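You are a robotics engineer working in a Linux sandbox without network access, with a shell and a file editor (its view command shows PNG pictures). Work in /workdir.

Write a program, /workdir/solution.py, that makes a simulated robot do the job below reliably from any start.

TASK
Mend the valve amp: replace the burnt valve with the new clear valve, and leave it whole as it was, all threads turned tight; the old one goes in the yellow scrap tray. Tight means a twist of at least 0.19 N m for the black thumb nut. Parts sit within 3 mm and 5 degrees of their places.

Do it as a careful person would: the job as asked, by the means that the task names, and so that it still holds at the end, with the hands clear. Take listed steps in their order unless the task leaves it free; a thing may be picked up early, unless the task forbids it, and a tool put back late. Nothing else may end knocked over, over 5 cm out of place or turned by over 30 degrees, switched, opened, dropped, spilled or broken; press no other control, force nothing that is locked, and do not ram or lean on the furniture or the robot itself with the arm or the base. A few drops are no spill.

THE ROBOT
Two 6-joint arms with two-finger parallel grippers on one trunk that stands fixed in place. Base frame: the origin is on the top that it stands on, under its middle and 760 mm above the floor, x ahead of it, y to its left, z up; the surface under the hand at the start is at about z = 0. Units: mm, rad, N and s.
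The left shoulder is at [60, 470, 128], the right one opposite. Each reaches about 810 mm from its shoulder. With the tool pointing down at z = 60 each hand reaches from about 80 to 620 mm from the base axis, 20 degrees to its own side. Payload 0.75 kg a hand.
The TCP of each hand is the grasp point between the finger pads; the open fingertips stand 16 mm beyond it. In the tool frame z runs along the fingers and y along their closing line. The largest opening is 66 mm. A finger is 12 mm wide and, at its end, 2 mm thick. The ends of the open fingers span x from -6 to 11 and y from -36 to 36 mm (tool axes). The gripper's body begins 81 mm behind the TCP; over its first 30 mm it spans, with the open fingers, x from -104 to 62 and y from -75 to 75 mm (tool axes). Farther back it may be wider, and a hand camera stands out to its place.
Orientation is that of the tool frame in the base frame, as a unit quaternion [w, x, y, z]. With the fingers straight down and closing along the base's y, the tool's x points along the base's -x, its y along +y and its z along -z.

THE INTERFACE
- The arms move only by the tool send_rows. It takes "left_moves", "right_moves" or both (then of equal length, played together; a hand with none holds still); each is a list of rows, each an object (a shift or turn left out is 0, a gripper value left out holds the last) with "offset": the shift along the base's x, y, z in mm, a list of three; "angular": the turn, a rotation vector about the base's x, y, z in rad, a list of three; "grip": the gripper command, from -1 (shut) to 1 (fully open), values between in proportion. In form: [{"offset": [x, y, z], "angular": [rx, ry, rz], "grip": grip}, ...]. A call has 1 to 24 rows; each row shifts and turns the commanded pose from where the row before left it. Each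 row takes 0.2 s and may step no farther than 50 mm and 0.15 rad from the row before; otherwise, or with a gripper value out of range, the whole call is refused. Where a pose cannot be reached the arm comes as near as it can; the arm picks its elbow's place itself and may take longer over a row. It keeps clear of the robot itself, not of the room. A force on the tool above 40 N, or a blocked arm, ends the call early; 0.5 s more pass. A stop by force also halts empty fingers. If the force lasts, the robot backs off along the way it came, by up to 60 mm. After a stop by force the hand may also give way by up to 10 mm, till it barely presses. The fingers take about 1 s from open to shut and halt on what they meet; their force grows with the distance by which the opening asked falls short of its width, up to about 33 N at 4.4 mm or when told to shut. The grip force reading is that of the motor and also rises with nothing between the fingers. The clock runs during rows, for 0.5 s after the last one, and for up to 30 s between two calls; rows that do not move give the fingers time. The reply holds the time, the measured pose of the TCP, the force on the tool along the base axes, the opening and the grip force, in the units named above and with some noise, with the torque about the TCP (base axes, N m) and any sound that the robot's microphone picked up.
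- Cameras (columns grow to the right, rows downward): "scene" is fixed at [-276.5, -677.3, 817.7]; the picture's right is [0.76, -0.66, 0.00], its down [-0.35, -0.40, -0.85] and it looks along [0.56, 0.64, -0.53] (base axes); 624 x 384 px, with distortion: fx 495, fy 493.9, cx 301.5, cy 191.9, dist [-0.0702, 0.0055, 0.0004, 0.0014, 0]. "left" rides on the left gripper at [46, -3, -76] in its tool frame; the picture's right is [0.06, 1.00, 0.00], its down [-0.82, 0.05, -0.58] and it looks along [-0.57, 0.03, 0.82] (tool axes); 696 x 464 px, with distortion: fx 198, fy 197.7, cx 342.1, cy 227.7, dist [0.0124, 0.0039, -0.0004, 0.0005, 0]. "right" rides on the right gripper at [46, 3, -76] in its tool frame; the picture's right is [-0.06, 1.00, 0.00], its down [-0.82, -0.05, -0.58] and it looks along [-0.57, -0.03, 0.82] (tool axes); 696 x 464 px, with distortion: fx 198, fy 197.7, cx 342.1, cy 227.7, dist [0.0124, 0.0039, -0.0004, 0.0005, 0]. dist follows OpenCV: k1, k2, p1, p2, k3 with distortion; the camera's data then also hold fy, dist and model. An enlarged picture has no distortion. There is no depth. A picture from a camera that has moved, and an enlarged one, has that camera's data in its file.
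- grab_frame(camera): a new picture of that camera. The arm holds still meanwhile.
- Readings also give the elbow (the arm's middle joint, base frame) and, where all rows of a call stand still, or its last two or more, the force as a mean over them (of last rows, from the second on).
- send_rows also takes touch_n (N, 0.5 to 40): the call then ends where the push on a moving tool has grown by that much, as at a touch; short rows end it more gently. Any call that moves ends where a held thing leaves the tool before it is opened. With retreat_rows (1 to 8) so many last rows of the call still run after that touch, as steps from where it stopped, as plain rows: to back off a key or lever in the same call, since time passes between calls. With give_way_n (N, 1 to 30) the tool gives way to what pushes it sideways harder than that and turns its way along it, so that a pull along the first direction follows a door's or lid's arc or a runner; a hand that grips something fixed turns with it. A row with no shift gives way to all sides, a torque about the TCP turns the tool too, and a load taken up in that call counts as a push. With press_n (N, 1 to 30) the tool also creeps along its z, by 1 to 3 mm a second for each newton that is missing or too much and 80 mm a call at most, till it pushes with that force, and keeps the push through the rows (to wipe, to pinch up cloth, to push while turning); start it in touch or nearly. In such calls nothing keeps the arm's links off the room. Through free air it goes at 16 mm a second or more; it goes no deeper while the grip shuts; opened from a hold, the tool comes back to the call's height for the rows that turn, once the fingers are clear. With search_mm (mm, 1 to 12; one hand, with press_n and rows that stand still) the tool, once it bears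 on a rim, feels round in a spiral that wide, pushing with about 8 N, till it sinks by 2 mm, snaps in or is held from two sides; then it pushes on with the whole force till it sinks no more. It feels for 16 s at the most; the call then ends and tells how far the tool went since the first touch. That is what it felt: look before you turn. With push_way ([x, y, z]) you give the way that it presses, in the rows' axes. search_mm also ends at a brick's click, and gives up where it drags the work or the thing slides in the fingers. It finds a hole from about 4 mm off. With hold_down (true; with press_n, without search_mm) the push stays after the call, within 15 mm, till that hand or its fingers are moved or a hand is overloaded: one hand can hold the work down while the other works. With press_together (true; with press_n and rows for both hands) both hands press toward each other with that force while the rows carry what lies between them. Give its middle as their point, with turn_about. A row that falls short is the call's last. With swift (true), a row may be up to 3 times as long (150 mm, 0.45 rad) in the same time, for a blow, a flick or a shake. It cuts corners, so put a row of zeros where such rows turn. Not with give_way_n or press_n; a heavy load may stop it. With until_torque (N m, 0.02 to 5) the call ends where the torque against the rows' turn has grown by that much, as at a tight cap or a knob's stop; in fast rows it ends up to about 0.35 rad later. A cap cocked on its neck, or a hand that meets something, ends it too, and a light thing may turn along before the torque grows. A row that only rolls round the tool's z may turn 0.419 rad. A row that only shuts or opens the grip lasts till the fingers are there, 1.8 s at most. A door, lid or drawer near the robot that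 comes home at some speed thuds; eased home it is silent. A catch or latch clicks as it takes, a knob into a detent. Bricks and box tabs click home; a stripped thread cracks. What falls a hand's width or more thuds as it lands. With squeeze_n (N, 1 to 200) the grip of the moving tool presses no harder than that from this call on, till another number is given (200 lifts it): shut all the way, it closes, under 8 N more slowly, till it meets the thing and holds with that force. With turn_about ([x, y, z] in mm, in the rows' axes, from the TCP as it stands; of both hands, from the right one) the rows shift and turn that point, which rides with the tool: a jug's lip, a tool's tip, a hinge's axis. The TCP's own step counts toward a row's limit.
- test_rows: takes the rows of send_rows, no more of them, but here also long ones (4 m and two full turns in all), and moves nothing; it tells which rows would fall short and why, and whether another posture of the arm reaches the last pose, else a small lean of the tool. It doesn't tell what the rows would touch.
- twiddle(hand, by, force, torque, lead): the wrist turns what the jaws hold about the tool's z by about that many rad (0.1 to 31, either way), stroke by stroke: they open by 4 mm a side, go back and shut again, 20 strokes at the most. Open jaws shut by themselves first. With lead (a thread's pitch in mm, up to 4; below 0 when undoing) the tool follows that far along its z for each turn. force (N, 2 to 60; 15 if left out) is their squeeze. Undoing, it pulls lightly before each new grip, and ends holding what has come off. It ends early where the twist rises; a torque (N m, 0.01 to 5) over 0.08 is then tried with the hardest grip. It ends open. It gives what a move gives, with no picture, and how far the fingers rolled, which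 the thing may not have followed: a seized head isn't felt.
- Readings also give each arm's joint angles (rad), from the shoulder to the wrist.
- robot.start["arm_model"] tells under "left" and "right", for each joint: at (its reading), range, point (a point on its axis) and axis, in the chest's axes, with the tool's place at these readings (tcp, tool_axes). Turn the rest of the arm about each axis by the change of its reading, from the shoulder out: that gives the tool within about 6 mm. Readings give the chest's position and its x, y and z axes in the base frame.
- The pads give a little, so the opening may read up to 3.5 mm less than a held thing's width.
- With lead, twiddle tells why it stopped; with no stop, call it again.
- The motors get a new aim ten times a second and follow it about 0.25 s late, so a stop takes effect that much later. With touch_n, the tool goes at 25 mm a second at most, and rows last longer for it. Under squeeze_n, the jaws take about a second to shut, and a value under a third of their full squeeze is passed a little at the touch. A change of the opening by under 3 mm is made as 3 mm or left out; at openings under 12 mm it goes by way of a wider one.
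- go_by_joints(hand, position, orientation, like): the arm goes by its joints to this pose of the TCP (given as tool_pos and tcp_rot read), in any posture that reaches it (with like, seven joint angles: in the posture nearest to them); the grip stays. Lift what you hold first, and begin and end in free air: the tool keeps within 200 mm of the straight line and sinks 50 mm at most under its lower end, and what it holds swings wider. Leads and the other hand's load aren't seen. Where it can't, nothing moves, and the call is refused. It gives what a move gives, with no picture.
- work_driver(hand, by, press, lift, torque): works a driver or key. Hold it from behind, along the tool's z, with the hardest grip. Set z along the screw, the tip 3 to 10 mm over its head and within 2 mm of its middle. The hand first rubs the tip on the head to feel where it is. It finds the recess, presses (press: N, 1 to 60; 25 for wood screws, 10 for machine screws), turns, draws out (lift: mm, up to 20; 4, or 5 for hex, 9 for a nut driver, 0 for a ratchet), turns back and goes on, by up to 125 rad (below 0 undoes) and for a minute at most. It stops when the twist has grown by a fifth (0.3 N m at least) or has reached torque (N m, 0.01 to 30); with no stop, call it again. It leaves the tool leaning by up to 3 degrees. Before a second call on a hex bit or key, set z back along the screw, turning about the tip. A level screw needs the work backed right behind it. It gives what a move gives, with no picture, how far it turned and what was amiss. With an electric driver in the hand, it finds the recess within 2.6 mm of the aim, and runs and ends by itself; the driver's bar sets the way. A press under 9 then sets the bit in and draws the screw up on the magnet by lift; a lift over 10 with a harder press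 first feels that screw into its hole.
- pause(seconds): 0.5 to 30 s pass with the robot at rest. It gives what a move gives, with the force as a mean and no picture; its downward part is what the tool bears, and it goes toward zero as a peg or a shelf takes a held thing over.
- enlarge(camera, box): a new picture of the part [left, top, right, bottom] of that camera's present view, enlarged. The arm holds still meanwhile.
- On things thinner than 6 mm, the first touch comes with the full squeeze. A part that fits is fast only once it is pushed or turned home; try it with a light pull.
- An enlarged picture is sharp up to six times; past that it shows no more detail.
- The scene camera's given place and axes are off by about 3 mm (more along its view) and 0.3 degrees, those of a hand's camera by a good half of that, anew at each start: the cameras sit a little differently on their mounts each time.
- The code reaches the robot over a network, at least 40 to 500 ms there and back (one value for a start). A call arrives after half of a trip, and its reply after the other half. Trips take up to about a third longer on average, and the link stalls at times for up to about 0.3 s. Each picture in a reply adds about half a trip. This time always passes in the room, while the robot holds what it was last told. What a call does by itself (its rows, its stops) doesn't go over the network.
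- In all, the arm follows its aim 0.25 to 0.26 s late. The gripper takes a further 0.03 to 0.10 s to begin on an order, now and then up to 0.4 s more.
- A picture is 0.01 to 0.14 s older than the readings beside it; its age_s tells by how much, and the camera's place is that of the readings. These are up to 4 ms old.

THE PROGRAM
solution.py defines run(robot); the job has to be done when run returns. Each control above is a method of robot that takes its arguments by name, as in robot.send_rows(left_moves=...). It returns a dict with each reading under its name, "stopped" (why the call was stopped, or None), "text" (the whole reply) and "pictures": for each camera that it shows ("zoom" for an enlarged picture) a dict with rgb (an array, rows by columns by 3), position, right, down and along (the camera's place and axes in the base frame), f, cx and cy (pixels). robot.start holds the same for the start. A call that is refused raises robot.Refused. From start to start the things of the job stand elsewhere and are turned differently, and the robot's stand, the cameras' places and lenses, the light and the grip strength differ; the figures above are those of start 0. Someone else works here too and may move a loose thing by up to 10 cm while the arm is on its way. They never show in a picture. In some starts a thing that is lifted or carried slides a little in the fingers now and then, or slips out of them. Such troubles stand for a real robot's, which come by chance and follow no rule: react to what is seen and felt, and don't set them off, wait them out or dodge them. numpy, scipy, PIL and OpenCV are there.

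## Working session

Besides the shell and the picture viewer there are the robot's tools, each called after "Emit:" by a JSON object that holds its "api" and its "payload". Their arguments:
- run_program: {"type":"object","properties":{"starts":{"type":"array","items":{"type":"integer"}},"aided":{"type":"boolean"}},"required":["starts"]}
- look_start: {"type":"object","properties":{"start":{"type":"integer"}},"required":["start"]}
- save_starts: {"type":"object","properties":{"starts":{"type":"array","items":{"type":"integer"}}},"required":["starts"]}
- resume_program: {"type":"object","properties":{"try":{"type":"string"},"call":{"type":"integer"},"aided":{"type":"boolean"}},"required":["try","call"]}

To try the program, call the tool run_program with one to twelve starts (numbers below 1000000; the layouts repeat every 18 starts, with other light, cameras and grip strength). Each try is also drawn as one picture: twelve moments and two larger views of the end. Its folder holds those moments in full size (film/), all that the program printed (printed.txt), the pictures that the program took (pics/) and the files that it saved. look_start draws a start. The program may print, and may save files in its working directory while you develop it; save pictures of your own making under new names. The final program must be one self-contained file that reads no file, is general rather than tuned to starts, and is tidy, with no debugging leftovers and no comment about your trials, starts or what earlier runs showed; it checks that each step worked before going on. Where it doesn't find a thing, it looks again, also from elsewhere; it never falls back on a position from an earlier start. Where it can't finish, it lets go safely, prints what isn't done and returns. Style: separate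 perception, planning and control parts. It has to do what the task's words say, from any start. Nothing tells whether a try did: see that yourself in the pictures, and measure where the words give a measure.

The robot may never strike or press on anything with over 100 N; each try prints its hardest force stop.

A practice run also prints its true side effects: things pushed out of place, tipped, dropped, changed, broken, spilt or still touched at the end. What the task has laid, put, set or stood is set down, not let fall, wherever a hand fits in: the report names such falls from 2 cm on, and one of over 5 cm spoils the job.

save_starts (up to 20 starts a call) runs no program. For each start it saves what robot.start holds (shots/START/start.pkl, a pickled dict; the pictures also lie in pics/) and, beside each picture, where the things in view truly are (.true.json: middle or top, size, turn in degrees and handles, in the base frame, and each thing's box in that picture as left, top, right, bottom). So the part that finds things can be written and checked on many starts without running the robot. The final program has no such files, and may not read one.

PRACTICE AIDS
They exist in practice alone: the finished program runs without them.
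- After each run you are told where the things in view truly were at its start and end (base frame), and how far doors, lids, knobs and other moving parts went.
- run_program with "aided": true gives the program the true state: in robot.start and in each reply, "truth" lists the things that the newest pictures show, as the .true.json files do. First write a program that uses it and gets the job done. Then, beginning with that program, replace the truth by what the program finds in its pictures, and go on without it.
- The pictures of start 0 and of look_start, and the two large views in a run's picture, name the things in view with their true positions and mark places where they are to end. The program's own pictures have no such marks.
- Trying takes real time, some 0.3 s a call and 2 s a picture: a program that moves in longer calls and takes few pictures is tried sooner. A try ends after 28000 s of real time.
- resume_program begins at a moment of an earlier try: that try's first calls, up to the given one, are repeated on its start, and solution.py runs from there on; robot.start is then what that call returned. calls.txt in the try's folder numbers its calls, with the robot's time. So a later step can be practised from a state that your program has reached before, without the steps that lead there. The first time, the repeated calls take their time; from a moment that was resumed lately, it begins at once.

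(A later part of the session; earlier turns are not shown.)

View /workdir/v/n.png

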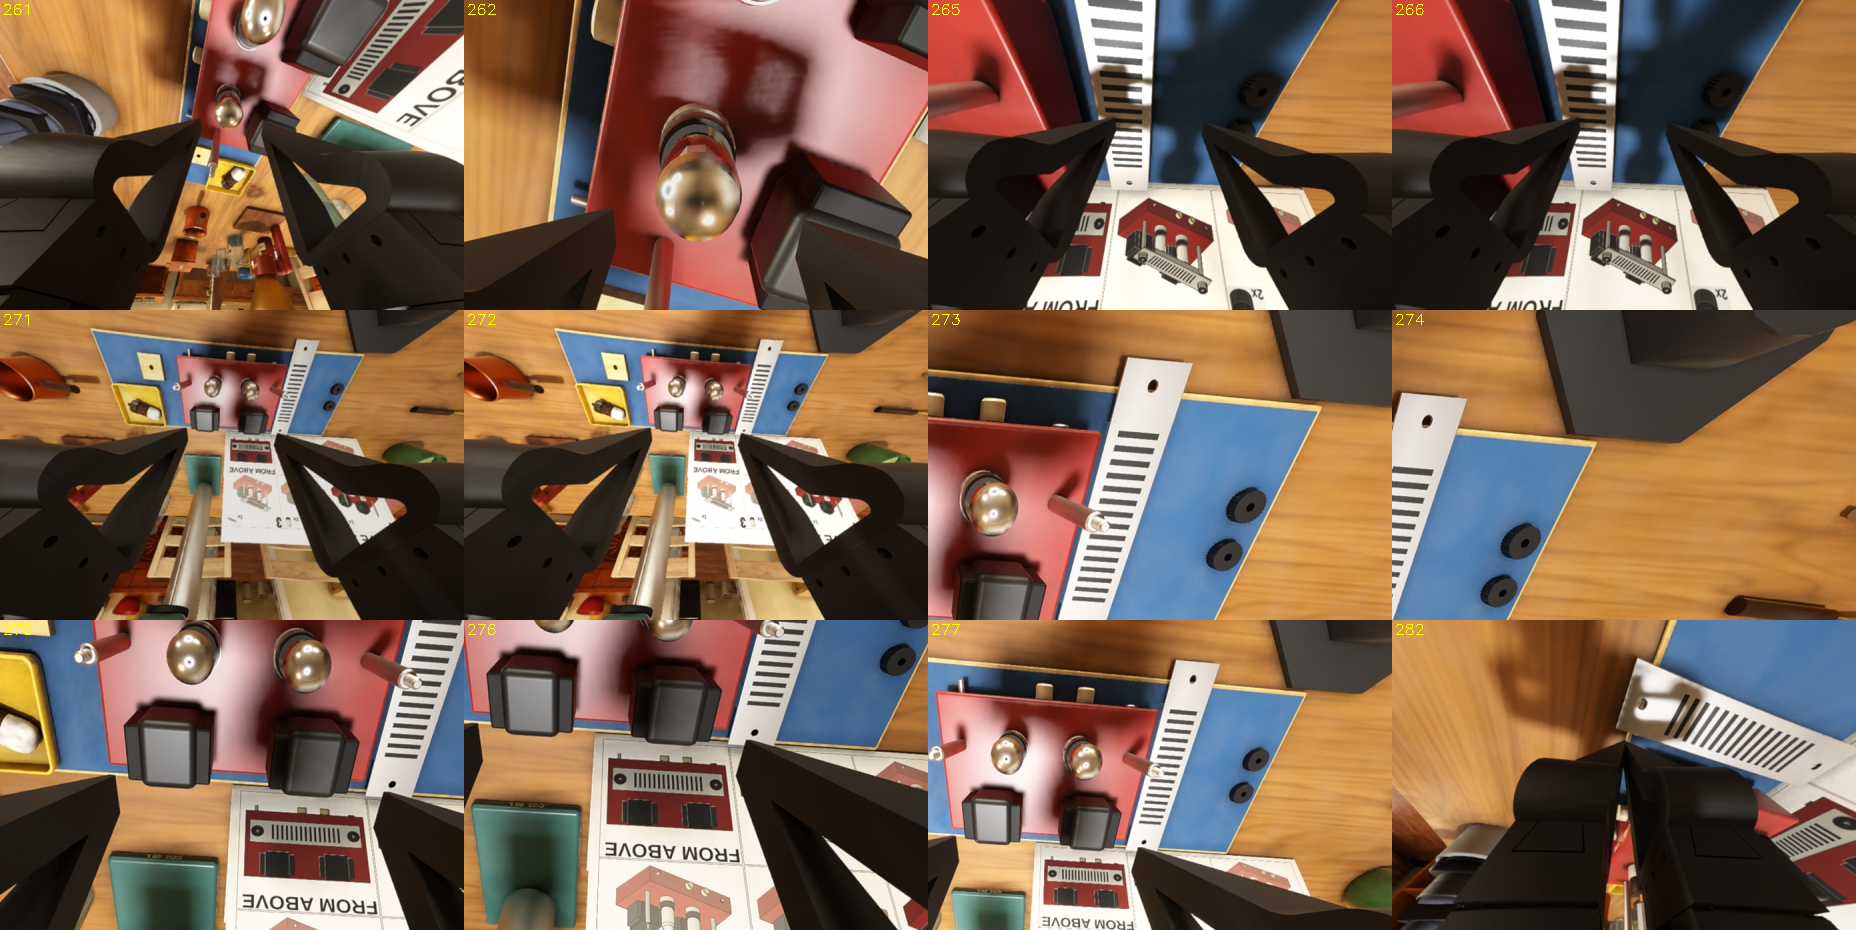

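Emit:
{"api": "run_program", "payload": {"starts": [283,284,285,286,287,288,289,290,291,292,293,294]}}

```text
start 283: the program ran to its end; ended at 751 s after 527 calls; force stops 0; side effects: none; picture: runs/100_start283/film.png
truly, at the start (base frame, mm): red valve amp middle [258.0, 150.0, 88.0], turned -90.0 degrees; steel valve guard middle [240.0, 150.0, 146.0], turned -90.0 degrees; clear valve middle [240.0, 186.0, 103.0], turned -90.0 degrees; clear valve middle [220.0, -35.0, 54.0], turned -90.0 degrees; black thumb nut middle [240.0, 242.0, 158.0], turned -90.0 degrees; black thumb nut middle [240.0, 58.0, 158.0], turned -90.0 degrees; burnt valve middle [240.0, 114.0, 103.0], turned -90.0 degrees; amp scrap top [309.0, -82.0, 15.0], turned -90.0 degrees; valve amp leaflet middle [464.0, 356.0, 133.0], turned -90.0 degrees; music box lid middle [268.0, -630.0, 80.0], turned to -0.0 degrees (shut 0.0, open 100.0); coffee mill crank middle [490.0, -383.0, 101.0], turned to 0.0 degrees (shut 0.0, open 360.0); soda stand head middle [530.0, 70.0, 385.0], slid to 0.0 (shut 0.0, open 150.0); soda siphon stand gas button middle [530.0, 70.0, 411.0], slid to -0.0 (shut 0.0, open 6.0); coffee bean jar middle [470.0, -470.0, 50.0], turned -90.0 degrees; music box crank middle [280.0, -657.0, 40.0], turned to 0.0 degrees (shut 0.0, open 360.0); music box middle [270.0, -630.0, 38.0], turned -90.0 degrees
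truly, at the end (base frame, mm): red valve amp middle [258.0, 150.0, 88.0], turned -90.0 degrees; steel valve guard middle [241.0, 150.0, 145.0], turned -90.0 degrees; clear valve middle [240.0, 186.0, 103.0], turned -90.0 degrees; clear valve middle [240.0, 114.0, 103.0], turned -91.0 degrees; black thumb nut middle [240.0, 242.0, 158.0], turned -119.0 degrees; black thumb nut middle [240.0, 58.0, 158.0], turned -134.0 degrees; burnt valve middle [310.0, -77.0, 31.0], turned 172.0 degrees; amp scrap top [309.0, -83.0, 15.0], turned -90.0 degrees; music box lid middle [268.0, -630.0, 80.0], turned to -0.0 degrees (shut 0.0, open 100.0); coffee mill crank middle [490.0, -383.0, 101.0], turned to 0.0 degrees (shut 0.0, open 360.0); coffee bean jar middle [470.0, -470.0, 50.0], turned -90.0 degrees; repair work board middle [265.0, 150.0, 13.0], turned -90.0 degrees; music box crank middle [280.0, -657.0, 40.0], turned to 0.0 degrees (shut 0.0, open 360.0); music box middle [270.0, -630.0, 38.0], turned -90.0 degrees; soda stand head middle [530.0, 70.0, 385.0], slid to 0.0 (shut 0.0, open 150.0); coffee pot middle [270.0, -263.0, 45.0], turned 90.0 degrees
truly, parts that move: music box lid turns from 0 (shut) to 100 (open) degrees: -0 at the start, -0 to -0 on the way, -0 at the end; coffee mill crank turns from 0 (shut) to 360 (open) degrees: 0 at the start, 0 to 0 on the way, 0 at the end; soda stand head slides from 0 (shut) to 150 (open) mm: 0 at the start, 0 to 0 on the way, 0 at the end; soda siphon stand gas button slides from 0 (shut) to 6 (open) mm: -0 at the start, -0 to -0 on the way, -0 at the end; music box crank turns from 0 (shut) to 360 (open) degrees: 0 at the start, 0 to 0 on the way, 0 at the end
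Thumb nut 1 is tight at 0.35 N m.
Trouble: the thumb nut has left the fingers.
Thumb nut 2 is tight at 0.39 N m.
The amp is mended.

start 284: the program ran to its end; ended at 760 s after 565 calls; force stops 0; side effects: none; picture: runs/100_start284/film.png
truly, at the start (base frame, mm): red valve amp middle [258.0, 150.0, 88.0], turned -90.0 degrees; steel valve guard middle [240.0, 150.0, 146.0], turned -90.0 degrees; clear valve middle [240.0, 186.0, 103.0], turned -90.0 degrees; clear valve middle [220.0, -35.0, 54.0], turned -90.0 degrees; black thumb nut middle [240.0, 242.0, 158.0], turned -90.0 degrees; black thumb nut middle [240.0, 58.0, 158.0], turned -90.0 degrees; burnt valve middle [240.0, 114.0, 103.0], turned -90.0 degrees; amp scrap top [309.0, -82.0, 15.0], turned -90.0 degrees; valve amp leaflet middle [464.0, 356.0, 133.0], turned -90.0 degrees; music box lid middle [268.0, -630.0, 80.0], turned to -0.0 degrees (shut 0.0, open 100.0); coffee mill crank middle [490.0, -383.0, 101.0], turned to 0.0 degrees (shut 0.0, open 360.0); coffee bean jar middle [470.0, -470.0, 50.0], turned -90.0 degrees; coffee pot middle [270.0, -263.0, 45.0], turned 90.0 degrees; music box crank middle [280.0, -657.0, 40.0], turned to 0.0 degrees (shut 0.0, open 360.0); music box middle [270.0, -630.0, 38.0], turned -90.0 degrees; coffee mill middle [503.0, -290.0, 118.0], turned -90.0 degrees
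truly, at the end (base frame, mm): red valve amp middle [258.0, 150.0, 88.0], turned -90.0 degrees; steel valve guard middle [239.0, 149.0, 145.0], turned -90.0 degrees; clear valve middle [240.0, 186.0, 103.0], turned -90.0 degrees; clear valve middle [240.0, 114.0, 103.0], turned -90.0 degrees; black thumb nut middle [240.0, 242.0, 158.0], turned -160.0 degrees; black thumb nut middle [240.0, 58.0, 158.0], turned 136.0 degrees; burnt valve middle [314.0, -77.0, 30.0], turned 158.0 degrees; amp scrap top [309.0, -82.0, 15.0], turned -90.0 degrees; music box lid middle [268.0, -630.0, 80.0], turned to -0.0 degrees (shut 0.0, open 100.0); coffee mill crank middle [490.0, -383.0, 101.0], turned to 0.0 degrees (shut 0.0, open 360.0); coffee bean jar middle [470.0, -470.0, 50.0], turned -90.0 degrees; repair work board middle [265.0, 150.0, 13.0], turned -90.0 degrees; coffee pot middle [270.0, -263.0, 45.0], turned 90.0 degrees; music box crank middle [280.0, -657.0, 40.0], turned to 0.0 degrees (shut 0.0, open 360.0); music box middle [270.0, -630.0, 38.0], turned -90.0 degrees; valve amp leaflet middle [464.0, 356.0, 133.0], turned -90.0 degrees
truly, parts that move: music box lid turns from 0 (shut) to 100 (open) degrees: -0 at the start, -0 to -0 on the way, -0 at the end; coffee mill crank turns from 0 (shut) to 360 (open) degrees: 0 at the start, 0 to 0 on the way, 0 at the end; music box crank turns from 0 (shut) to 360 (open) degrees: 0 at the start, 0 to 0 on the way, 0 at the end; soda stand head slides from 0 (shut) to 150 (open) mm: 0 at the start, 0 to 0 on the way, 0 at the end; soda siphon stand gas button slides from 0 (shut) to 6 (open) mm: -0 at the start, -0 to -0 on the way, -0 at the end
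Trouble: the thumb nut is not where it should be.
Thumb nut 1 is tight at 0.38 N m.
Thumb nut 2 is tight at 0.34 N m.
The amp is mended.

start 285: the program ran to its end; ended at 687 s after 501 calls; force stops 0; side effects: none; picture: runs/100_start285/film.png
truly, at the start (base frame, mm): red valve amp middle [258.0, 150.0, 88.0], turned -90.0 degrees; steel valve guard middle [240.0, 150.0, 146.0], turned -90.0 degrees; clear valve middle [240.0, 186.0, 103.0], turned -90.0 degrees; clear valve middle [220.0, -35.0, 54.0], turned -90.0 degrees; black thumb nut middle [240.0, 242.0, 158.0], turned -90.0 degrees; black thumb nut middle [240.0, 58.0, 158.0], turned -90.0 degrees; burnt valve middle [240.0, 114.0, 103.0], turned -90.0 degrees; amp scrap top [309.0, -82.0, 15.0], turned -90.0 degrees; music box lid middle [268.0, -630.0, 80.0], turned to -0.0 degrees (shut 0.0, open 100.0); coffee mill crank middle [490.0, -383.0, 101.0], turned to 0.0 degrees (shut 0.0, open 360.0); valve amp leaflet middle [464.0, 356.0, 133.0], turned -90.0 degrees; coffee bean jar middle [470.0, -470.0, 50.0], turned -90.0 degrees; music box crank middle [280.0, -657.0, 40.0], turned to 0.0 degrees (shut 0.0, open 360.0); music box middle [270.0, -630.0, 38.0], turned -90.0 degrees; coffee pot middle [270.0, -263.0, 45.0], turned 90.0 degrees; tea glass middle [450.0, -620.0, 43.0], turned 90.0 degrees
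truly, at the end (base frame, mm): red valve amp middle [258.0, 150.0, 88.0], turned -90.0 degrees; steel valve guard middle [241.0, 149.0, 145.0], turned -90.0 degrees; clear valve middle [240.0, 186.0, 103.0], turned -90.0 degrees; clear valve middle [240.0, 114.0, 103.0], turned -90.0 degrees; black thumb nut middle [240.0, 242.0, 158.0], turned -151.0 degrees; black thumb nut middle [240.0, 58.0, 158.0], turned -139.0 degrees; burnt valve middle [309.0, -78.0, 31.0], turned -174.0 degrees; amp scrap top [309.0, -83.0, 15.0], turned -90.0 degrees; music box lid middle [268.0, -630.0, 80.0], turned to -0.0 degrees (shut 0.0, open 100.0); coffee mill crank middle [490.0, -383.0, 101.0], turned to 0.0 degrees (shut 0.0, open 360.0); coffee bean jar middle [470.0, -470.0, 50.0], turned -90.0 degrees; repair work board middle [265.0, 150.0, 13.0], turned -90.0 degrees; music box crank middle [280.0, -657.0, 40.0], turned to 0.0 degrees (shut 0.0, open 360.0); music box middle [270.0, -630.0, 38.0], turned -90.0 degrees; coffee pot middle [270.0, -263.0, 45.0], turned 90.0 degrees; soda stand head middle [530.0, 70.0, 385.0], slid to 0.0 (shut 0.0, open 150.0)
truly, parts that move: music box lid turns from 0 (shut) to 100 (open) degrees: -0 at the start, -0 to -0 on the way, -0 at the end; coffee mill crank turns from 0 (shut) to 360 (open) degrees: 0 at the start, 0 to 0 on the way, 0 at the end; music box crank turns from 0 (shut) to 360 (open) degrees: 0 at the start, 0 to 0 on the way, 0 at the end; soda stand head slides from 0 (shut) to 150 (open) mm: 0 at the start, 0 to 0 on the way, 0 at the end; soda siphon stand gas button slides from 0 (shut) to 6 (open) mm: -0 at the start, -0 to -0 on the way, -0 at the end
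Thumb nut 1 is tight at 0.41 N m.
Thumb nut 2 is tight at 0.40 N m.
The amp is mended.

start 286: the program ran to its end; ended at 698 s after 520 calls; force stops 0; side effects: none; picture: runs/100_start286/film.png
truly, at the start (base frame, mm): red valve amp middle [258.0, 150.0, 88.0], turned -90.0 degrees; steel valve guard middle [240.0, 150.0, 146.0], turned -90.0 degrees; clear valve middle [240.0, 186.0, 103.0], turned -90.0 degrees; clear valve middle [220.0, -35.0, 54.0], turned -90.0 degrees; black thumb nut middle [240.0, 242.0, 158.0], turned -90.0 degrees; black thumb nut middle [240.0, 58.0, 158.0], turned -90.0 degrees; burnt valve middle [240.0, 114.0, 103.0], turned -90.0 degrees; amp scrap top [309.0, -82.0, 15.0], turned -90.0 degrees; music box lid middle [268.0, -630.0, 80.0], turned to -0.0 degrees (shut 0.0, open 100.0); valve amp leaflet middle [464.0, 356.0, 133.0], turned -90.0 degrees; coffee mill crank middle [490.0, -383.0, 101.0], turned to 0.0 degrees (shut 0.0, open 360.0); soda stand head middle [530.0, 70.0, 385.0], slid to 0.0 (shut 0.0, open 150.0); soda siphon stand gas button middle [530.0, 70.0, 411.0], slid to -0.0 (shut 0.0, open 6.0); coffee bean jar middle [470.0, -470.0, 50.0], turned -90.0 degrees; music box crank middle [280.0, -657.0, 40.0], turned to 0.0 degrees (shut 0.0, open 360.0); music box middle [270.0, -630.0, 38.0], turned -90.0 degrees
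truly, at the end (base frame, mm): red valve amp middle [258.0, 150.0, 88.0], turned -90.0 degrees; steel valve guard middle [240.0, 149.0, 145.0], turned -90.0 degrees; clear valve middle [240.0, 186.0, 103.0], turned -90.0 degrees; clear valve middle [240.0, 114.0, 103.0], turned -91.0 degrees; black thumb nut middle [240.0, 242.0, 158.0], turned -150.0 degrees; black thumb nut middle [240.0, 58.0, 158.0], turned -136.0 degrees; burnt valve middle [312.0, -83.0, 31.0], turned 172.0 degrees; amp scrap top [310.0, -86.0, 15.0], turned -90.0 degrees; music box lid middle [268.0, -630.0, 80.0], turned to -0.0 degrees (shut 0.0, open 100.0); coffee mill crank middle [490.0, -383.0, 101.0], turned to 0.0 degrees (shut 0.0, open 360.0); coffee bean jar middle [470.0, -470.0, 50.0], turned -90.0 degrees; repair work board middle [265.0, 150.0, 13.0], turned -90.0 degrees; music box crank middle [280.0, -657.0, 40.0], turned to 0.0 degrees (shut 0.0, open 360.0); music box middle [270.0, -630.0, 38.0], turned -90.0 degrees; soda stand head middle [530.0, 70.0, 385.0], slid to 0.0 (shut 0.0, open 150.0); coffee pot middle [270.0, -263.0, 45.0], turned 90.0 degrees
truly, parts that move: music box lid turns from 0 (shut) to 100 (open) degrees: -0 at the start, -0 to -0 on the way, -0 at the end; coffee mill crank turns from 0 (shut) to 360 (open) degrees: 0 at the start, 0 to 0 on the way, 0 at the end; soda stand head slides from 0 (shut) to 150 (open) mm: 0 at the start, 0 to 0 on the way, 0 at the end; soda siphon stand gas button slides from 0 (shut) to 6 (open) mm: -0 at the start, -0 to -0 on the way, -0 at the end; music box crank turns from 0 (shut) to 360 (open) degrees: 0 at the start, 0 to 0 on the way, 0 at the end; brown carton left bottom flap turns from 90 (shut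) to 0 (open) degrees: 0 at the start, 0 to 0 on the way, 0 at the end; brown carton front bottom flap turns from 90 (shut) to 0 (open) degrees: 0 at the start, 0 to 0 on the way, 0 at the end; brown carton back bottom flap turns from 90 (shut) to 0 (open) degrees: 0 at the start, 0 to 0 on the way, 0 at the end
Thumb nut 1 is tight at 0.43 N m.
Thumb nut 2 is tight at 0.41 N m.
The amp is mended.

start 287: the program ran to its end; ended at 686 s after 502 calls; force stops 0; side effects: none; picture: runs/100_start287/film.png
truly, at the start (base frame, mm): red valve amp middle [258.0, 150.0, 88.0], turned -90.0 degrees; steel valve guard middle [240.0, 150.0, 146.0], turned -90.0 degrees; clear valve middle [240.0, 186.0, 103.0], turned -90.0 degrees; clear valve middle [220.0, -35.0, 54.0], turned -90.0 degrees; black thumb nut middle [240.0, 242.0, 158.0], turned -90.0 degrees; black thumb nut middle [240.0, 58.0, 158.0], turned -90.0 degrees; burnt valve middle [240.0, 114.0, 103.0], turned -90.0 degrees; amp scrap top [309.0, -82.0, 15.0], turned -90.0 degrees; valve amp leaflet middle [464.0, 356.0, 133.0], turned -90.0 degrees; music box lid middle [268.0, -630.0, 80.0], turned to -0.0 degrees (shut 0.0, open 100.0); coffee mill crank middle [490.0, -383.0, 101.0], turned to 0.0 degrees (shut 0.0, open 360.0); coffee bean jar middle [470.0, -470.0, 50.0], turned -90.0 degrees; music box crank middle [280.0, -657.0, 40.0], turned to 0.0 degrees (shut 0.0, open 360.0); music box middle [270.0, -630.0, 38.0], turned -90.0 degrees; coffee pot middle [270.0, -263.0, 45.0], turned 90.0 degrees; tea glass middle [450.0, -620.0, 43.0], turned 90.0 degrees
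truly, at the end (base frame, mm): red valve amp middle [258.0, 150.0, 88.0], turned -90.0 degrees; steel valve guard middle [241.0, 149.0, 145.0], turned -90.0 degrees; clear valve middle [240.0, 186.0, 103.0], turned -90.0 degrees; clear valve middle [240.0, 114.0, 103.0], turned -89.0 degrees; black thumb nut middle [240.0, 242.0, 158.0], turned -147.0 degrees; black thumb nut middle [240.0, 58.0, 158.0], turned -139.0 degrees; burnt valve middle [308.0, -74.0, 30.0], turned -173.0 degrees; amp scrap top [309.0, -82.0, 15.0], turned -90.0 degrees; music box lid middle [268.0, -630.0, 80.0], turned to -0.0 degrees (shut 0.0, open 100.0); coffee mill crank middle [490.0, -383.0, 101.0], turned to 0.0 degrees (shut 0.0, open 360.0); coffee bean jar middle [470.0, -470.0, 50.0], turned -90.0 degrees; repair work board middle [265.0, 150.0, 13.0], turned -90.0 degrees; music box crank middle [280.0, -657.0, 40.0], turned to 0.0 degrees (shut 0.0, open 360.0); music box middle [270.0, -630.0, 38.0], turned -90.0 degrees; soda stand head middle [530.0, 70.0, 385.0], slid to 0.0 (shut 0.0, open 150.0); coffee pot middle [270.0, -263.0, 45.0], turned 90.0 degrees
truly, parts that move: music box lid turns from 0 (shut) to 100 (open) degrees: -0 at the start, -0 to -0 on the way, -0 at the end; coffee mill crank turns from 0 (shut) to 360 (open) degrees: 0 at the start, 0 to 0 on the way, 0 at the end; music box crank turns from 0 (shut) to 360 (open) degrees: 0 at the start, 0 to 0 on the way, 0 at the end; soda stand head slides from 0 (shut) to 150 (open) mm: 0 at the start, 0 to 0 on the way, 0 at the end; soda siphon stand gas button slides from 0 (shut) to 6 (open) mm: -0 at the start, -0 to -0 on the way, -0 at the end
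Thumb nut 1 is tight at 0.43 N m.
Thumb nut 2 is tight at 0.39 N m.
The amp is mended.

start 288: the program ran to its end; ended at 684 s after 509 calls; force stops 0; side effects: none; picture: runs/100_start288/film.png
truly, at the start (base frame, mm): red valve amp middle [258.0, 150.0, 88.0], turned -90.0 degrees; steel valve guard middle [240.0, 150.0, 146.0], turned -90.0 degrees; clear valve middle [240.0, 186.0, 103.0], turned -90.0 degrees; clear valve middle [220.0, -35.0, 54.0], turned -90.0 degrees; black thumb nut middle [240.0, 242.0, 158.0], turned -90.0 degrees; black thumb nut middle [240.0, 58.0, 158.0], turned -90.0 degrees; burnt valve middle [240.0, 114.0, 103.0], turned -90.0 degrees; amp scrap top [309.0, -82.0, 15.0], turned -90.0 degrees; valve amp leaflet middle [464.0, 356.0, 133.0], turned -90.0 degrees; music box lid middle [268.0, -630.0, 80.0], turned to -0.0 degrees (shut 0.0, open 100.0); coffee mill crank middle [490.0, -383.0, 101.0], turned to 0.0 degrees (shut 0.0, open 360.0); coffee bean jar middle [470.0, -470.0, 50.0], turned -90.0 degrees; music box crank middle [280.0, -657.0, 40.0], turned to 0.0 degrees (shut 0.0, open 360.0); music box middle [270.0, -630.0, 38.0], turned -90.0 degrees; coffee pot middle [270.0, -263.0, 45.0], turned 90.0 degrees; tea glass middle [450.0, -620.0, 43.0], turned 90.0 degrees
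truly, at the end (base frame, mm): red valve amp middle [257.0, 150.0, 88.0], turned -90.0 degrees; steel valve guard middle [240.0, 150.0, 145.0], turned -90.0 degrees; clear valve middle [240.0, 186.0, 103.0], turned -90.0 degrees; clear valve middle [239.0, 114.0, 103.0], turned -90.0 degrees; black thumb nut middle [240.0, 242.0, 158.0], turned -153.0 degrees; black thumb nut middle [239.0, 58.0, 158.0], turned -131.0 degrees; burnt valve middle [314.0, -78.0, 31.0], turned 158.0 degrees; amp scrap top [309.0, -82.0, 15.0], turned -90.0 degrees; music box lid middle [268.0, -630.0, 80.0], turned to -0.0 degrees (shut 0.0, open 100.0); coffee mill crank middle [490.0, -383.0, 101.0], turned to 0.0 degrees (shut 0.0, open 360.0); coffee bean jar middle [470.0, -470.0, 50.0], turned -90.0 degrees; repair work board middle [265.0, 150.0, 13.0], turned -90.0 degrees; music box crank middle [280.0, -657.0, 40.0], turned to 0.0 degrees (shut 0.0, open 360.0); music box middle [270.0, -630.0, 38.0], turned -90.0 degrees; soda stand head middle [530.0, 70.0, 385.0], slid to 0.0 (shut 0.0, open 150.0); coffee pot middle [270.0, -263.0, 45.0], turned 90.0 degrees
truly, parts that move: music box lid turns from 0 (shut) to 100 (open) degrees: -0 at the start, -0 to -0 on the way, -0 at the end; coffee mill crank turns from 0 (shut) to 360 (open) degrees: 0 at the start, 0 to 0 on the way, 0 at the end; music box crank turns from 0 (shut) to 360 (open) degrees: 0 at the start, 0 to 0 on the way, 0 at the end; soda stand head slides from 0 (shut) to 150 (open) mm: 0 at the start, 0 to 0 on the way, 0 at the end; soda siphon stand gas button slides from 0 (shut) to 6 (open) mm: -0 at the start, -0 to -0 on the way, -0 at the end
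Thumb nut 1 is tight at 0.34 N m.
Thumb nut 2 is tight at 0.40 N m.
The amp is mended.

start 289: the program ran to its end; ended at 722 s after 517 calls; force stops 0; side effects: none; picture: runs/100_start289/film.png
truly, at the start (base frame, mm): red valve amp middle [258.0, 150.0, 88.0], turned -90.0 degrees; steel valve guard middle [240.0, 150.0, 146.0], turned -90.0 degrees; clear valve middle [240.0, 186.0, 103.0], turned -90.0 degrees; clear valve middle [220.0, -35.0, 54.0], turned -90.0 degrees; black thumb nut middle [240.0, 242.0, 158.0], turned -90.0 degrees; black thumb nut middle [240.0, 58.0, 158.0], turned -90.0 degrees; burnt valve middle [240.0, 114.0, 103.0], turned -90.0 degrees; amp scrap top [309.0, -82.0, 15.0], turned -90.0 degrees; music box lid middle [268.0, -630.0, 80.0], turned to -0.0 degrees (shut 0.0, open 100.0); valve amp leaflet middle [464.0, 356.0, 133.0], turned -90.0 degrees; coffee mill crank middle [490.0, -383.0, 101.0], turned to 0.0 degrees (shut 0.0, open 360.0); coffee bean jar middle [470.0, -470.0, 50.0], turned -90.0 degrees; soda stand head middle [530.0, 70.0, 385.0], slid to 0.0 (shut 0.0, open 150.0); soda siphon stand gas button middle [530.0, 70.0, 411.0], slid to -0.0 (shut 0.0, open 6.0); music box crank middle [280.0, -657.0, 40.0], turned to 0.0 degrees (shut 0.0, open 360.0); music box middle [270.0, -630.0, 38.0], turned -90.0 degrees
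truly, at the end (base frame, mm): red valve amp middle [257.0, 151.0, 88.0], turned -90.0 degrees; steel valve guard middle [239.0, 151.0, 145.0], turned -90.0 degrees; clear valve middle [240.0, 187.0, 103.0], turned -90.0 degrees; clear valve middle [239.0, 115.0, 103.0], turned -90.0 degrees; black thumb nut middle [240.0, 243.0, 158.0], turned -153.0 degrees; black thumb nut middle [239.0, 59.0, 158.0], turned -146.0 degrees; burnt valve middle [314.0, -75.0, 31.0], turned 157.0 degrees; amp scrap top [309.0, -81.0, 15.0], turned -90.0 degrees; music box lid middle [268.0, -630.0, 80.0], turned to -0.0 degrees (shut 0.0, open 100.0); coffee mill crank middle [490.0, -383.0, 101.0], turned to 0.0 degrees (shut 0.0, open 360.0); coffee bean jar middle [470.0, -470.0, 50.0], turned -90.0 degrees; repair work board middle [265.0, 151.0, 13.0], turned -90.0 degrees; music box crank middle [280.0, -657.0, 40.0], turned to 0.0 degrees (shut 0.0, open 360.0); music box middle [270.0, -630.0, 38.0], turned -90.0 degrees; soda stand head middle [530.0, 70.0, 385.0], slid to 0.0 (shut 0.0, open 150.0); valve amp leaflet middle [464.0, 356.0, 133.0], turned -90.0 degrees
truly, parts that move: music box lid turns from 0 (shut) to 100 (open) degrees: -0 at the start, -0 to -0 on the way, -0 at the end; coffee mill crank turns from 0 (shut) to 360 (open) degrees: 0 at the start, 0 to 0 on the way, 0 at the end; soda stand head slides from 0 (shut) to 150 (open) mm: 0 at the start, 0 to 0 on the way, 0 at the end; soda siphon stand gas button slides from 0 (shut) to 6 (open) mm: -0 at the start, -0 to -0 on the way, -0 at the end; music box crank turns from 0 (shut) to 360 (open) degrees: 0 at the start, 0 to 0 on the way, 0 at the end
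Thumb nut 1 is tight at 0.36 N m.
Thumb nut 2 is tight at 0.35 N m.
The amp is mended.

start 290: the program ran to its end; ended at 745 s after 495 calls; force stops 0; side effects: none; picture: runs/100_start290/film.png
truly, at the start (base frame, mm): red valve amp middle [258.0, 150.0, 88.0], turned -90.0 degrees; steel valve guard middle [240.0, 150.0, 146.0], turned -90.0 degrees; clear valve middle [240.0, 186.0, 103.0], turned -90.0 degrees; clear valve middle [220.0, -35.0, 54.0], turned -90.0 degrees; black thumb nut middle [240.0, 242.0, 158.0], turned -90.0 degrees; black thumb nut middle [240.0, 58.0, 158.0], turned -90.0 degrees; burnt valve middle [240.0, 114.0, 103.0], turned -90.0 degrees; amp scrap top [309.0, -82.0, 15.0], turned -90.0 degrees; valve amp leaflet middle [464.0, 356.0, 133.0], turned -90.0 degrees; music box lid middle [268.0, -630.0, 80.0], turned to -0.0 degrees (shut 0.0, open 100.0); coffee mill crank middle [490.0, -383.0, 101.0], turned to 0.0 degrees (shut 0.0, open 360.0); coffee bean jar middle [470.0, -470.0, 50.0], turned -90.0 degrees; soda stand head middle [530.0, 70.0, 385.0], slid to 0.0 (shut 0.0, open 150.0); coffee pot middle [270.0, -263.0, 45.0], turned 90.0 degrees; music box crank middle [280.0, -657.0, 40.0], turned to 0.0 degrees (shut 0.0, open 360.0); music box middle [270.0, -630.0, 38.0], turned -90.0 degrees
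truly, at the end (base frame, mm): red valve amp middle [258.0, 150.0, 88.0], turned -90.0 degrees; steel valve guard middle [241.0, 150.0, 145.0], turned -90.0 degrees; clear valve middle [240.0, 186.0, 103.0], turned -90.0 degrees; clear valve middle [240.0, 114.0, 103.0], turned -90.0 degrees; black thumb nut middle [240.0, 242.0, 158.0], turned -142.0 degrees; black thumb nut middle [240.0, 58.0, 158.0], turned -133.0 degrees; burnt valve middle [312.0, -76.0, 31.0], turned 172.0 degrees; amp scrap top [309.0, -82.0, 15.0], turned -90.0 degrees; music box lid middle [268.0, -630.0, 80.0], turned to -0.0 degrees (shut 0.0, open 100.0); coffee mill crank middle [490.0, -383.0, 101.0], turned to 0.0 degrees (shut 0.0, open 360.0); coffee bean jar middle [470.0, -470.0, 50.0], turned -90.0 degrees; repair work board middle [265.0, 150.0, 13.0], turned -90.0 degrees; soda stand head middle [530.0, 70.0, 385.0], slid to 0.0 (shut 0.0, open 150.0); coffee pot middle [270.0, -263.0, 45.0], turned 90.0 degrees; music box crank middle [280.0, -657.0, 40.0], turned to 0.0 degrees (shut 0.0, open 360.0); music box middle [270.0, -630.0, 38.0], turned -90.0 degrees
truly, parts that move: music box lid turns from 0 (shut) to 100 (open) degrees: -0 at the start, -0 to -0 on the way, -0 at the end; coffee mill crank turns from 0 (shut) to 360 (open) degrees: 0 at the start, 0 to 0 on the way, 0 at the end; soda stand head slides from 0 (shut) to 150 (open) mm: 0 at the start, 0 to 0 on the way, 0 at the end; music box crank turns from 0 (shut) to 360 (open) degrees: 0 at the start, 0 to 0 on the way, 0 at the end; soda siphon stand gas button slides from 0 (shut) to 6 (open) mm: -0 at the start, -0 to -0 on the way, -0 at the end
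Thumb nut 1 is tight at 0.38 N m.
Thumb nut 2 is tight at 0.35 N m.
The amp is mended.

start 291: the program ran to its end; ended at 784 s after 519 calls; force stops 0; side effects: none; picture: runs/100_start291/film.png
truly, at the start (base frame, mm): red valve amp middle [258.0, 150.0, 88.0], turned -90.0 degrees; steel valve guard middle [240.0, 150.0, 146.0], turned -90.0 degrees; clear valve middle [240.0, 186.0, 103.0], turned -90.0 degrees; clear valve middle [220.0, -35.0, 54.0], turned -90.0 degrees; black thumb nut middle [240.0, 242.0, 158.0], turned -90.0 degrees; black thumb nut middle [240.0, 58.0, 158.0], turned -90.0 degrees; burnt valve middle [240.0, 114.0, 103.0], turned -90.0 degrees; amp scrap top [309.0, -82.0, 15.0], turned -90.0 degrees; music box lid middle [268.0, -630.0, 80.0], turned to -0.0 degrees (shut 0.0, open 100.0); valve amp leaflet middle [464.0, 356.0, 133.0], turned -90.0 degrees; coffee mill crank middle [490.0, -383.0, 101.0], turned to 0.0 degrees (shut 0.0, open 360.0); coffee bean jar middle [470.0, -470.0, 50.0], turned -90.0 degrees; music box crank middle [280.0, -657.0, 40.0], turned to 0.0 degrees (shut 0.0, open 360.0); music box middle [270.0, -630.0, 38.0], turned -90.0 degrees; coffee pot middle [270.0, -263.0, 45.0], turned 90.0 degrees; soda stand head middle [530.0, 70.0, 385.0], slid to 0.0 (shut 0.0, open 150.0)
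truly, at the end (base frame, mm): red valve amp middle [258.0, 150.0, 88.0], turned -90.0 degrees; steel valve guard middle [240.0, 151.0, 145.0], turned -90.0 degrees; clear valve middle [240.0, 186.0, 103.0], turned -90.0 degrees; clear valve middle [240.0, 114.0, 103.0], turned -90.0 degrees; black thumb nut middle [240.0, 242.0, 158.0], turned -154.0 degrees; black thumb nut middle [239.0, 58.0, 158.0], turned 152.0 degrees; burnt valve middle [310.0, -74.0, 31.0], turned -173.0 degrees; amp scrap top [309.0, -82.0, 15.0], turned -90.0 degrees; music box lid middle [268.0, -630.0, 80.0], turned to -0.0 degrees (shut 0.0, open 100.0); coffee mill crank middle [490.0, -383.0, 101.0], turned to 0.0 degrees (shut 0.0, open 360.0); coffee bean jar middle [470.0, -470.0, 50.0], turned -90.0 degrees; repair work board middle [265.0, 150.0, 13.0], turned -90.0 degrees; soda stand head middle [530.0, 70.0, 385.0], slid to 0.0 (shut 0.0, open 150.0); music box crank middle [280.0, -657.0, 40.0], turned to 0.0 degrees (shut 0.0, open 360.0); music box middle [270.0, -630.0, 38.0], turned -90.0 degrees; soda siphon stand gas button middle [530.0, 70.0, 411.0], slid to -0.0 (shut 0.0, open 6.0)
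truly, parts that move: music box lid turns from 0 (shut) to 100 (open) degrees: -0 at the start, -0 to -0 on the way, -0 at the end; coffee mill crank turns from 0 (shut) to 360 (open) degrees: 0 at the start, 0 to 0 on the way, 0 at the end; music box crank turns from 0 (shut) to 360 (open) degrees: 0 at the start, 0 to 0 on the way, 0 at the end; soda stand head slides from 0 (shut) to 150 (open) mm: 0 at the start, 0 to 0 on the way, 0 at the end; soda siphon stand gas button slides from 0 (shut) to 6 (open) mm: -0 at the start, -0 to -0 on the way, -0 at the end
Thumb nut 1 is tight at 0.35 N m.
Thumb nut 2 is tight at 0.36 N m.
The amp is mended.

start 292: the program ran to its end; ended at 800 s after 519 calls; force stops 0; side effects: none; picture: runs/100_start292/film.png
truly, at the start (base frame, mm): red valve amp middle [258.0, 150.0, 88.0], turned -90.0 degrees; steel valve guard middle [240.0, 150.0, 146.0], turned -90.0 degrees; clear valve middle [240.0, 186.0, 103.0], turned -90.0 degrees; clear valve middle [220.0, -35.0, 54.0], turned -90.0 degrees; black thumb nut middle [240.0, 242.0, 158.0], turned -90.0 degrees; black thumb nut middle [240.0, 58.0, 158.0], turned -90.0 degrees; burnt valve middle [240.0, 114.0, 103.0], turned -90.0 degrees; amp scrap top [309.0, -82.0, 15.0], turned -90.0 degrees; music box lid middle [268.0, -630.0, 80.0], turned to -0.0 degrees (shut 0.0, open 100.0); coffee mill crank middle [490.0, -383.0, 101.0], turned to 0.0 degrees (shut 0.0, open 360.0); coffee bean jar middle [470.0, -470.0, 50.0], turned -90.0 degrees; valve amp leaflet middle [464.0, 356.0, 133.0], turned -90.0 degrees; coffee pot middle [270.0, -263.0, 45.0], turned 90.0 degrees; soda stand head middle [530.0, 70.0, 385.0], slid to 0.0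 (shut 0.0, open 150.0); music box crank middle [280.0, -657.0, 40.0], turned to 0.0 degrees (shut 0.0, open 360.0); music box middle [270.0, -630.0, 38.0], turned -90.0 degrees
truly, at the end (base frame, mm): red valve amp middle [258.0, 150.0, 88.0], turned -90.0 degrees; steel valve guard middle [239.0, 150.0, 145.0], turned -90.0 degrees; clear valve middle [240.0, 186.0, 103.0], turned -90.0 degrees; clear valve middle [240.0, 114.0, 103.0], turned -90.0 degrees; black thumb nut middle [240.0, 242.0, 158.0], turned -148.0 degrees; black thumb nut middle [240.0, 58.0, 158.0], turned -143.0 degrees; burnt valve middle [311.0, -76.0, 30.0], turned 156.0 degrees; amp scrap top [309.0, -82.0, 15.0], turned -90.0 degrees; music box lid middle [268.0, -630.0, 80.0], turned to -0.0 degrees (shut 0.0, open 100.0); coffee mill crank middle [490.0, -383.0, 101.0], turned to 0.0 degrees (shut 0.0, open 360.0); coffee bean jar middle [470.0, -470.0, 50.0], turned -90.0 degrees; repair work board middle [265.0, 150.0, 13.0], turned -90.0 degrees; coffee pot middle [270.0, -263.0, 45.0], turned 90.0 degrees; soda stand head middle [530.0, 70.0, 385.0], slid to 0.0 (shut 0.0, open 150.0); music box crank middle [280.0, -657.0, 40.0], turned to 0.0 degrees (shut 0.0, open 360.0); music box middle [270.0, -630.0, 38.0], turned -90.0 degrees
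truly, parts that move: music box lid turns from 0 (shut) to 100 (open) degrees: -0 at the start, -0 to -0 on the way, -0 at the end; coffee mill crank turns from 0 (shut) to 360 (open) degrees: 0 at the start, 0 to 0 on the way, 0 at the end; soda stand head slides from 0 (shut) to 150 (open) mm: 0 at the start, 0 to 0 on the way, 0 at the end; music box crank turns from 0 (shut) to 360 (open) degrees: 0 at the start, 0 to 0 on the way, 0 at the end; soda siphon stand gas button slides from 0 (shut) to 6 (open) mm: -0 at the start, -0 to -0 on the way, -0 at the end
Thumb nut 1 is tight at 0.38 N m.
Thumb nut 2 is tight at 0.38 N m.
The amp is mended.

start 293: the program ran to its end; ended at 720 s after 551 calls; force stops 0; side effects: none; picture: runs/100_start293/film.png
truly, at the start (base frame, mm): red valve amp middle [258.0, 150.0, 88.0], turned -90.0 degrees; steel valve guard middle [240.0, 150.0, 146.0], turned -90.0 degrees; clear valve middle [240.0, 186.0, 103.0], turned -90.0 degrees; clear valve middle [220.0, -35.0, 54.0], turned -90.0 degrees; black thumb nut middle [240.0, 242.0, 158.0], turned -90.0 degrees; black thumb nut middle [240.0, 58.0, 158.0], turned -90.0 degrees; burnt valve middle [240.0, 114.0, 103.0], turned -90.0 degrees; amp scrap top [309.0, -82.0, 15.0], turned -90.0 degrees; valve amp leaflet middle [464.0, 356.0, 133.0], turned -90.0 degrees; music box lid middle [268.0, -630.0, 80.0], turned to -0.0 degrees (shut 0.0, open 100.0); coffee mill crank middle [490.0, -383.0, 101.0], turned to 0.0 degrees (shut 0.0, open 360.0); coffee bean jar middle [470.0, -470.0, 50.0], turned -90.0 degrees; music box crank middle [280.0, -657.0, 40.0], turned to 0.0 degrees (shut 0.0, open 360.0); coffee pot middle [270.0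, -263.0, 45.0], turned 90.0 degrees; music box middle [270.0, -630.0, 38.0], turned -90.0 degrees; tea glass middle [450.0, -620.0, 43.0], turned 90.0 degrees
truly, at the end (base frame, mm): red valve amp middle [258.0, 150.0, 88.0], turned -90.0 degrees; steel valve guard middle [240.0, 150.0, 145.0], turned -90.0 degrees; clear valve middle [240.0, 187.0, 103.0], turned -90.0 degrees; clear valve middle [240.0, 115.0, 103.0], turned -88.0 degrees; black thumb nut middle [240.0, 243.0, 158.0], turned -167.0 degrees; black thumb nut middle [240.0, 59.0, 158.0], turned -150.0 degrees; burnt valve middle [315.0, -74.0, 31.0], turned 157.0 degrees; amp scrap top [309.0, -82.0, 15.0], turned -90.0 degrees; music box lid middle [268.0, -630.0, 80.0], turned to -0.0 degrees (shut 0.0, open 100.0); coffee mill crank middle [490.0, -383.0, 101.0], turned to 0.0 degrees (shut 0.0, open 360.0); coffee bean jar middle [470.0, -470.0, 50.0], turned -90.0 degrees; repair work board middle [265.0, 150.0, 13.0], turned -90.0 degrees; coffee pot middle [270.0, -263.0, 45.0], turned 90.0 degrees; music box crank middle [280.0, -657.0, 40.0], turned to 0.0 degrees (shut 0.0, open 360.0); soda stand head middle [530.0, 70.0, 385.0], slid to 0.0 (shut 0.0, open 150.0); music box middle [270.0, -630.0, 38.0], turned -90.0 degrees
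truly, parts that move: music box lid turns from 0 (shut) to 100 (open) degrees: -0 at the start, -0 to -0 on the way, -0 at the end; coffee mill crank turns from 0 (shut) to 360 (open) degrees: 0 at the start, 0 to 0 on the way, 0 at the end; music box crank turns from 0 (shut) to 360 (open) degrees: 0 at the start, 0 to 0 on the way, 0 at the end; soda stand head slides from 0 (shut) to 150 (open) mm: 0 at the start, 0 to 0 on the way, 0 at the end; soda siphon stand gas button slides from 0 (shut) to 6 (open) mm: -0 at the start, -0 to -0 on the way, -0 at the end
Thumb nut 1 is tight at 0.35 N m.
Thumb nut 2 is tight at 0.41 N m.
The amp is mended.

start 294: the program ran to its end; ended at 736 s after 522 calls; force stops 0; side effects: none; picture: runs/100_start294/film.png
truly, at the start (base frame, mm): red valve amp middle [258.0, 150.0, 88.0], turned -90.0 degrees; steel valve guard middle [240.0, 150.0, 146.0], turned -90.0 degrees; clear valve middle [240.0, 186.0, 103.0], turned -90.0 degrees; clear valve middle [220.0, -35.0, 54.0], turned -90.0 degrees; black thumb nut middle [240.0, 242.0, 158.0], turned -90.0 degrees; black thumb nut middle [240.0, 58.0, 158.0], turned -90.0 degrees; burnt valve middle [240.0, 114.0, 103.0], turned -90.0 degrees; amp scrap top [309.0, -82.0, 15.0], turned -90.0 degrees; valve amp leaflet middle [464.0, 356.0, 133.0], turned -90.0 degrees; music box lid middle [268.0, -630.0, 80.0], turned to -0.0 degrees (shut 0.0, open 100.0); coffee mill crank middle [490.0, -383.0, 101.0], turned to 0.0 degrees (shut 0.0, open 360.0); coffee bean jar middle [470.0, -470.0, 50.0], turned -90.0 degrees; music box crank middle [280.0, -657.0, 40.0], turned to 0.0 degrees (shut 0.0, open 360.0); music box middle [270.0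, -630.0, 38.0], turned -90.0 degrees; coffee pot middle [270.0, -263.0, 45.0], turned 90.0 degrees; tea glass middle [450.0, -620.0, 43.0], turned 90.0 degrees
truly, at the end (base frame, mm): red valve amp middle [258.0, 150.0, 88.0], turned -90.0 degrees; steel valve guard middle [240.0, 151.0, 145.0], turned -90.0 degrees; clear valve middle [240.0, 186.0, 103.0], turned -90.0 degrees; clear valve middle [240.0, 114.0, 103.0], turned -90.0 degrees; black thumb nut middle [240.0, 242.0, 158.0], turned -148.0 degrees; black thumb nut middle [240.0, 58.0, 158.0], turned -135.0 degrees; burnt valve middle [312.0, -80.0, 31.0], turned 173.0 degrees; amp scrap top [309.0, -85.0, 15.0], turned -90.0 degrees; music box lid middle [268.0, -630.0, 80.0], turned to -0.0 degrees (shut 0.0, open 100.0); coffee mill crank middle [490.0, -383.0, 101.0], turned to 0.0 degrees (shut 0.0, open 360.0); coffee bean jar middle [470.0, -470.0, 50.0], turned -90.0 degrees; repair work board middle [265.0, 150.0, 13.0], turned -90.0 degrees; music box crank middle [280.0, -657.0, 40.0], turned to 0.0 degrees (shut 0.0, open 360.0); music box middle [270.0, -630.0, 38.0], turned -90.0 degrees; coffee pot middle [270.0, -263.0, 45.0], turned 90.0 degrees; soda stand head middle [530.0, 70.0, 385.0], slid to 0.0 (shut 0.0, open 150.0)
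truly, parts that move: music box lid turns from 0 (shut) to 100 (open) degrees: -0 at the start, -0 to -0 on the way, -0 at the end; coffee mill crank turns from 0 (shut) to 360 (open) degrees: 0 at the start, 0 to 0 on the way, 0 at the end; music box crank turns from 0 (shut) to 360 (open) degrees: 0 at the start, 0 to 0 on the way, 0 at the end; soda stand head slides from 0 (shut) to 150 (open) mm: 0 at the start, 0 to 0 on the way, 0 at the end; soda siphon stand gas button slides from 0 (shut) to 6 (open) mm: -0 at the start, -0 to -0 on the way, -0 at the end
Thumb nut 1 is tight at 0.40 N m.
Thumb nut 2 is tight at 0.34 N m.
The amp is mended.
```

```bash
cd /workdir && cat src/p*.py | cmp - solution.py && echo same && python dev/lint.py; wc -l solution.py; cp -r src bak/src_v14 2>/dev/null; ls runs | tail -14; for d in runs/100_start*; do echo "== $d"; cat $d/printed.txt | head -20; done; grep -n "open(\|pickle\|truth\|imwrite\|\.save(" solution.py | head
```

```text
same
2309 lines; long: []
2309 solution.py
099_start281
099_start282
100_start283
100_start284
100_start285
100_start286
100_start287
100_start288
100_start289
100_start290
100_start291
100_start292
100_start293
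100_start294
== runs/100_start283
Thumb nut 1 is tight at 0.35 N m.
Trouble: the thumb nut has left the fingers.
Thumb nut 2 is tight at 0.39 N m.
The amp is mended.
== runs/100_start284
Trouble: the thumb nut is not where it should be.
Thumb nut 1 is tight at 0.38 N m.
Thumb nut 2 is tight at 0.34 N m.
The amp is mended.
== runs/100_start285
Thumb nut 1 is tight at 0.41 N m.
Thumb nut 2 is tight at 0.40 N m.
The amp is mended.
== runs/100_start286
Thumb nut 1 is tight at 0.43 N m.
Thumb nut 2 is tight at 0.41 N m.
The amp is mended.
== runs/100_start287
Thumb nut 1 is tight at 0.43 N m.
Thumb nut 2 is tight at 0.39 N m.
The amp is mended.
== runs/100_start288
Thumb nut 1 is tight at 0.34 N m.
Thumb nut 2 is tight at 0.40 N m.
The amp is mended.
== runs/100_start289
Thumb nut 1 is tight at 0.36 N m.
Thumb nut 2 is tight at 0.35 N m.
The amp is mended.
== runs/100_start290
Thumb nut 1 is tight at 0.38 N m.
Thumb nut 2 is tight at 0.35 N m.
The amp is mended.
== runs/100_start291
Thumb nut 1 is tight at 0.35 N m.
Thumb nut 2 is tight at 0.36 N m.
The amp is mended.
== runs/100_start292
Thumb nut 1 is tight at 0.38 N m.
Thumb nut 2 is tight at 0.38 N m.
The amp is mended.
== runs/100_start293
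Thumb nut 1 is tight at 0.35 N m.
Thumb nut 2 is tight at 0.41 N m.
The amp is mended.
== runs/100_start294
Thumb nut 1 is tight at 0.40 N m.
Thumb nut 2 is tight at 0.34 N m.
The amp is mended.
```

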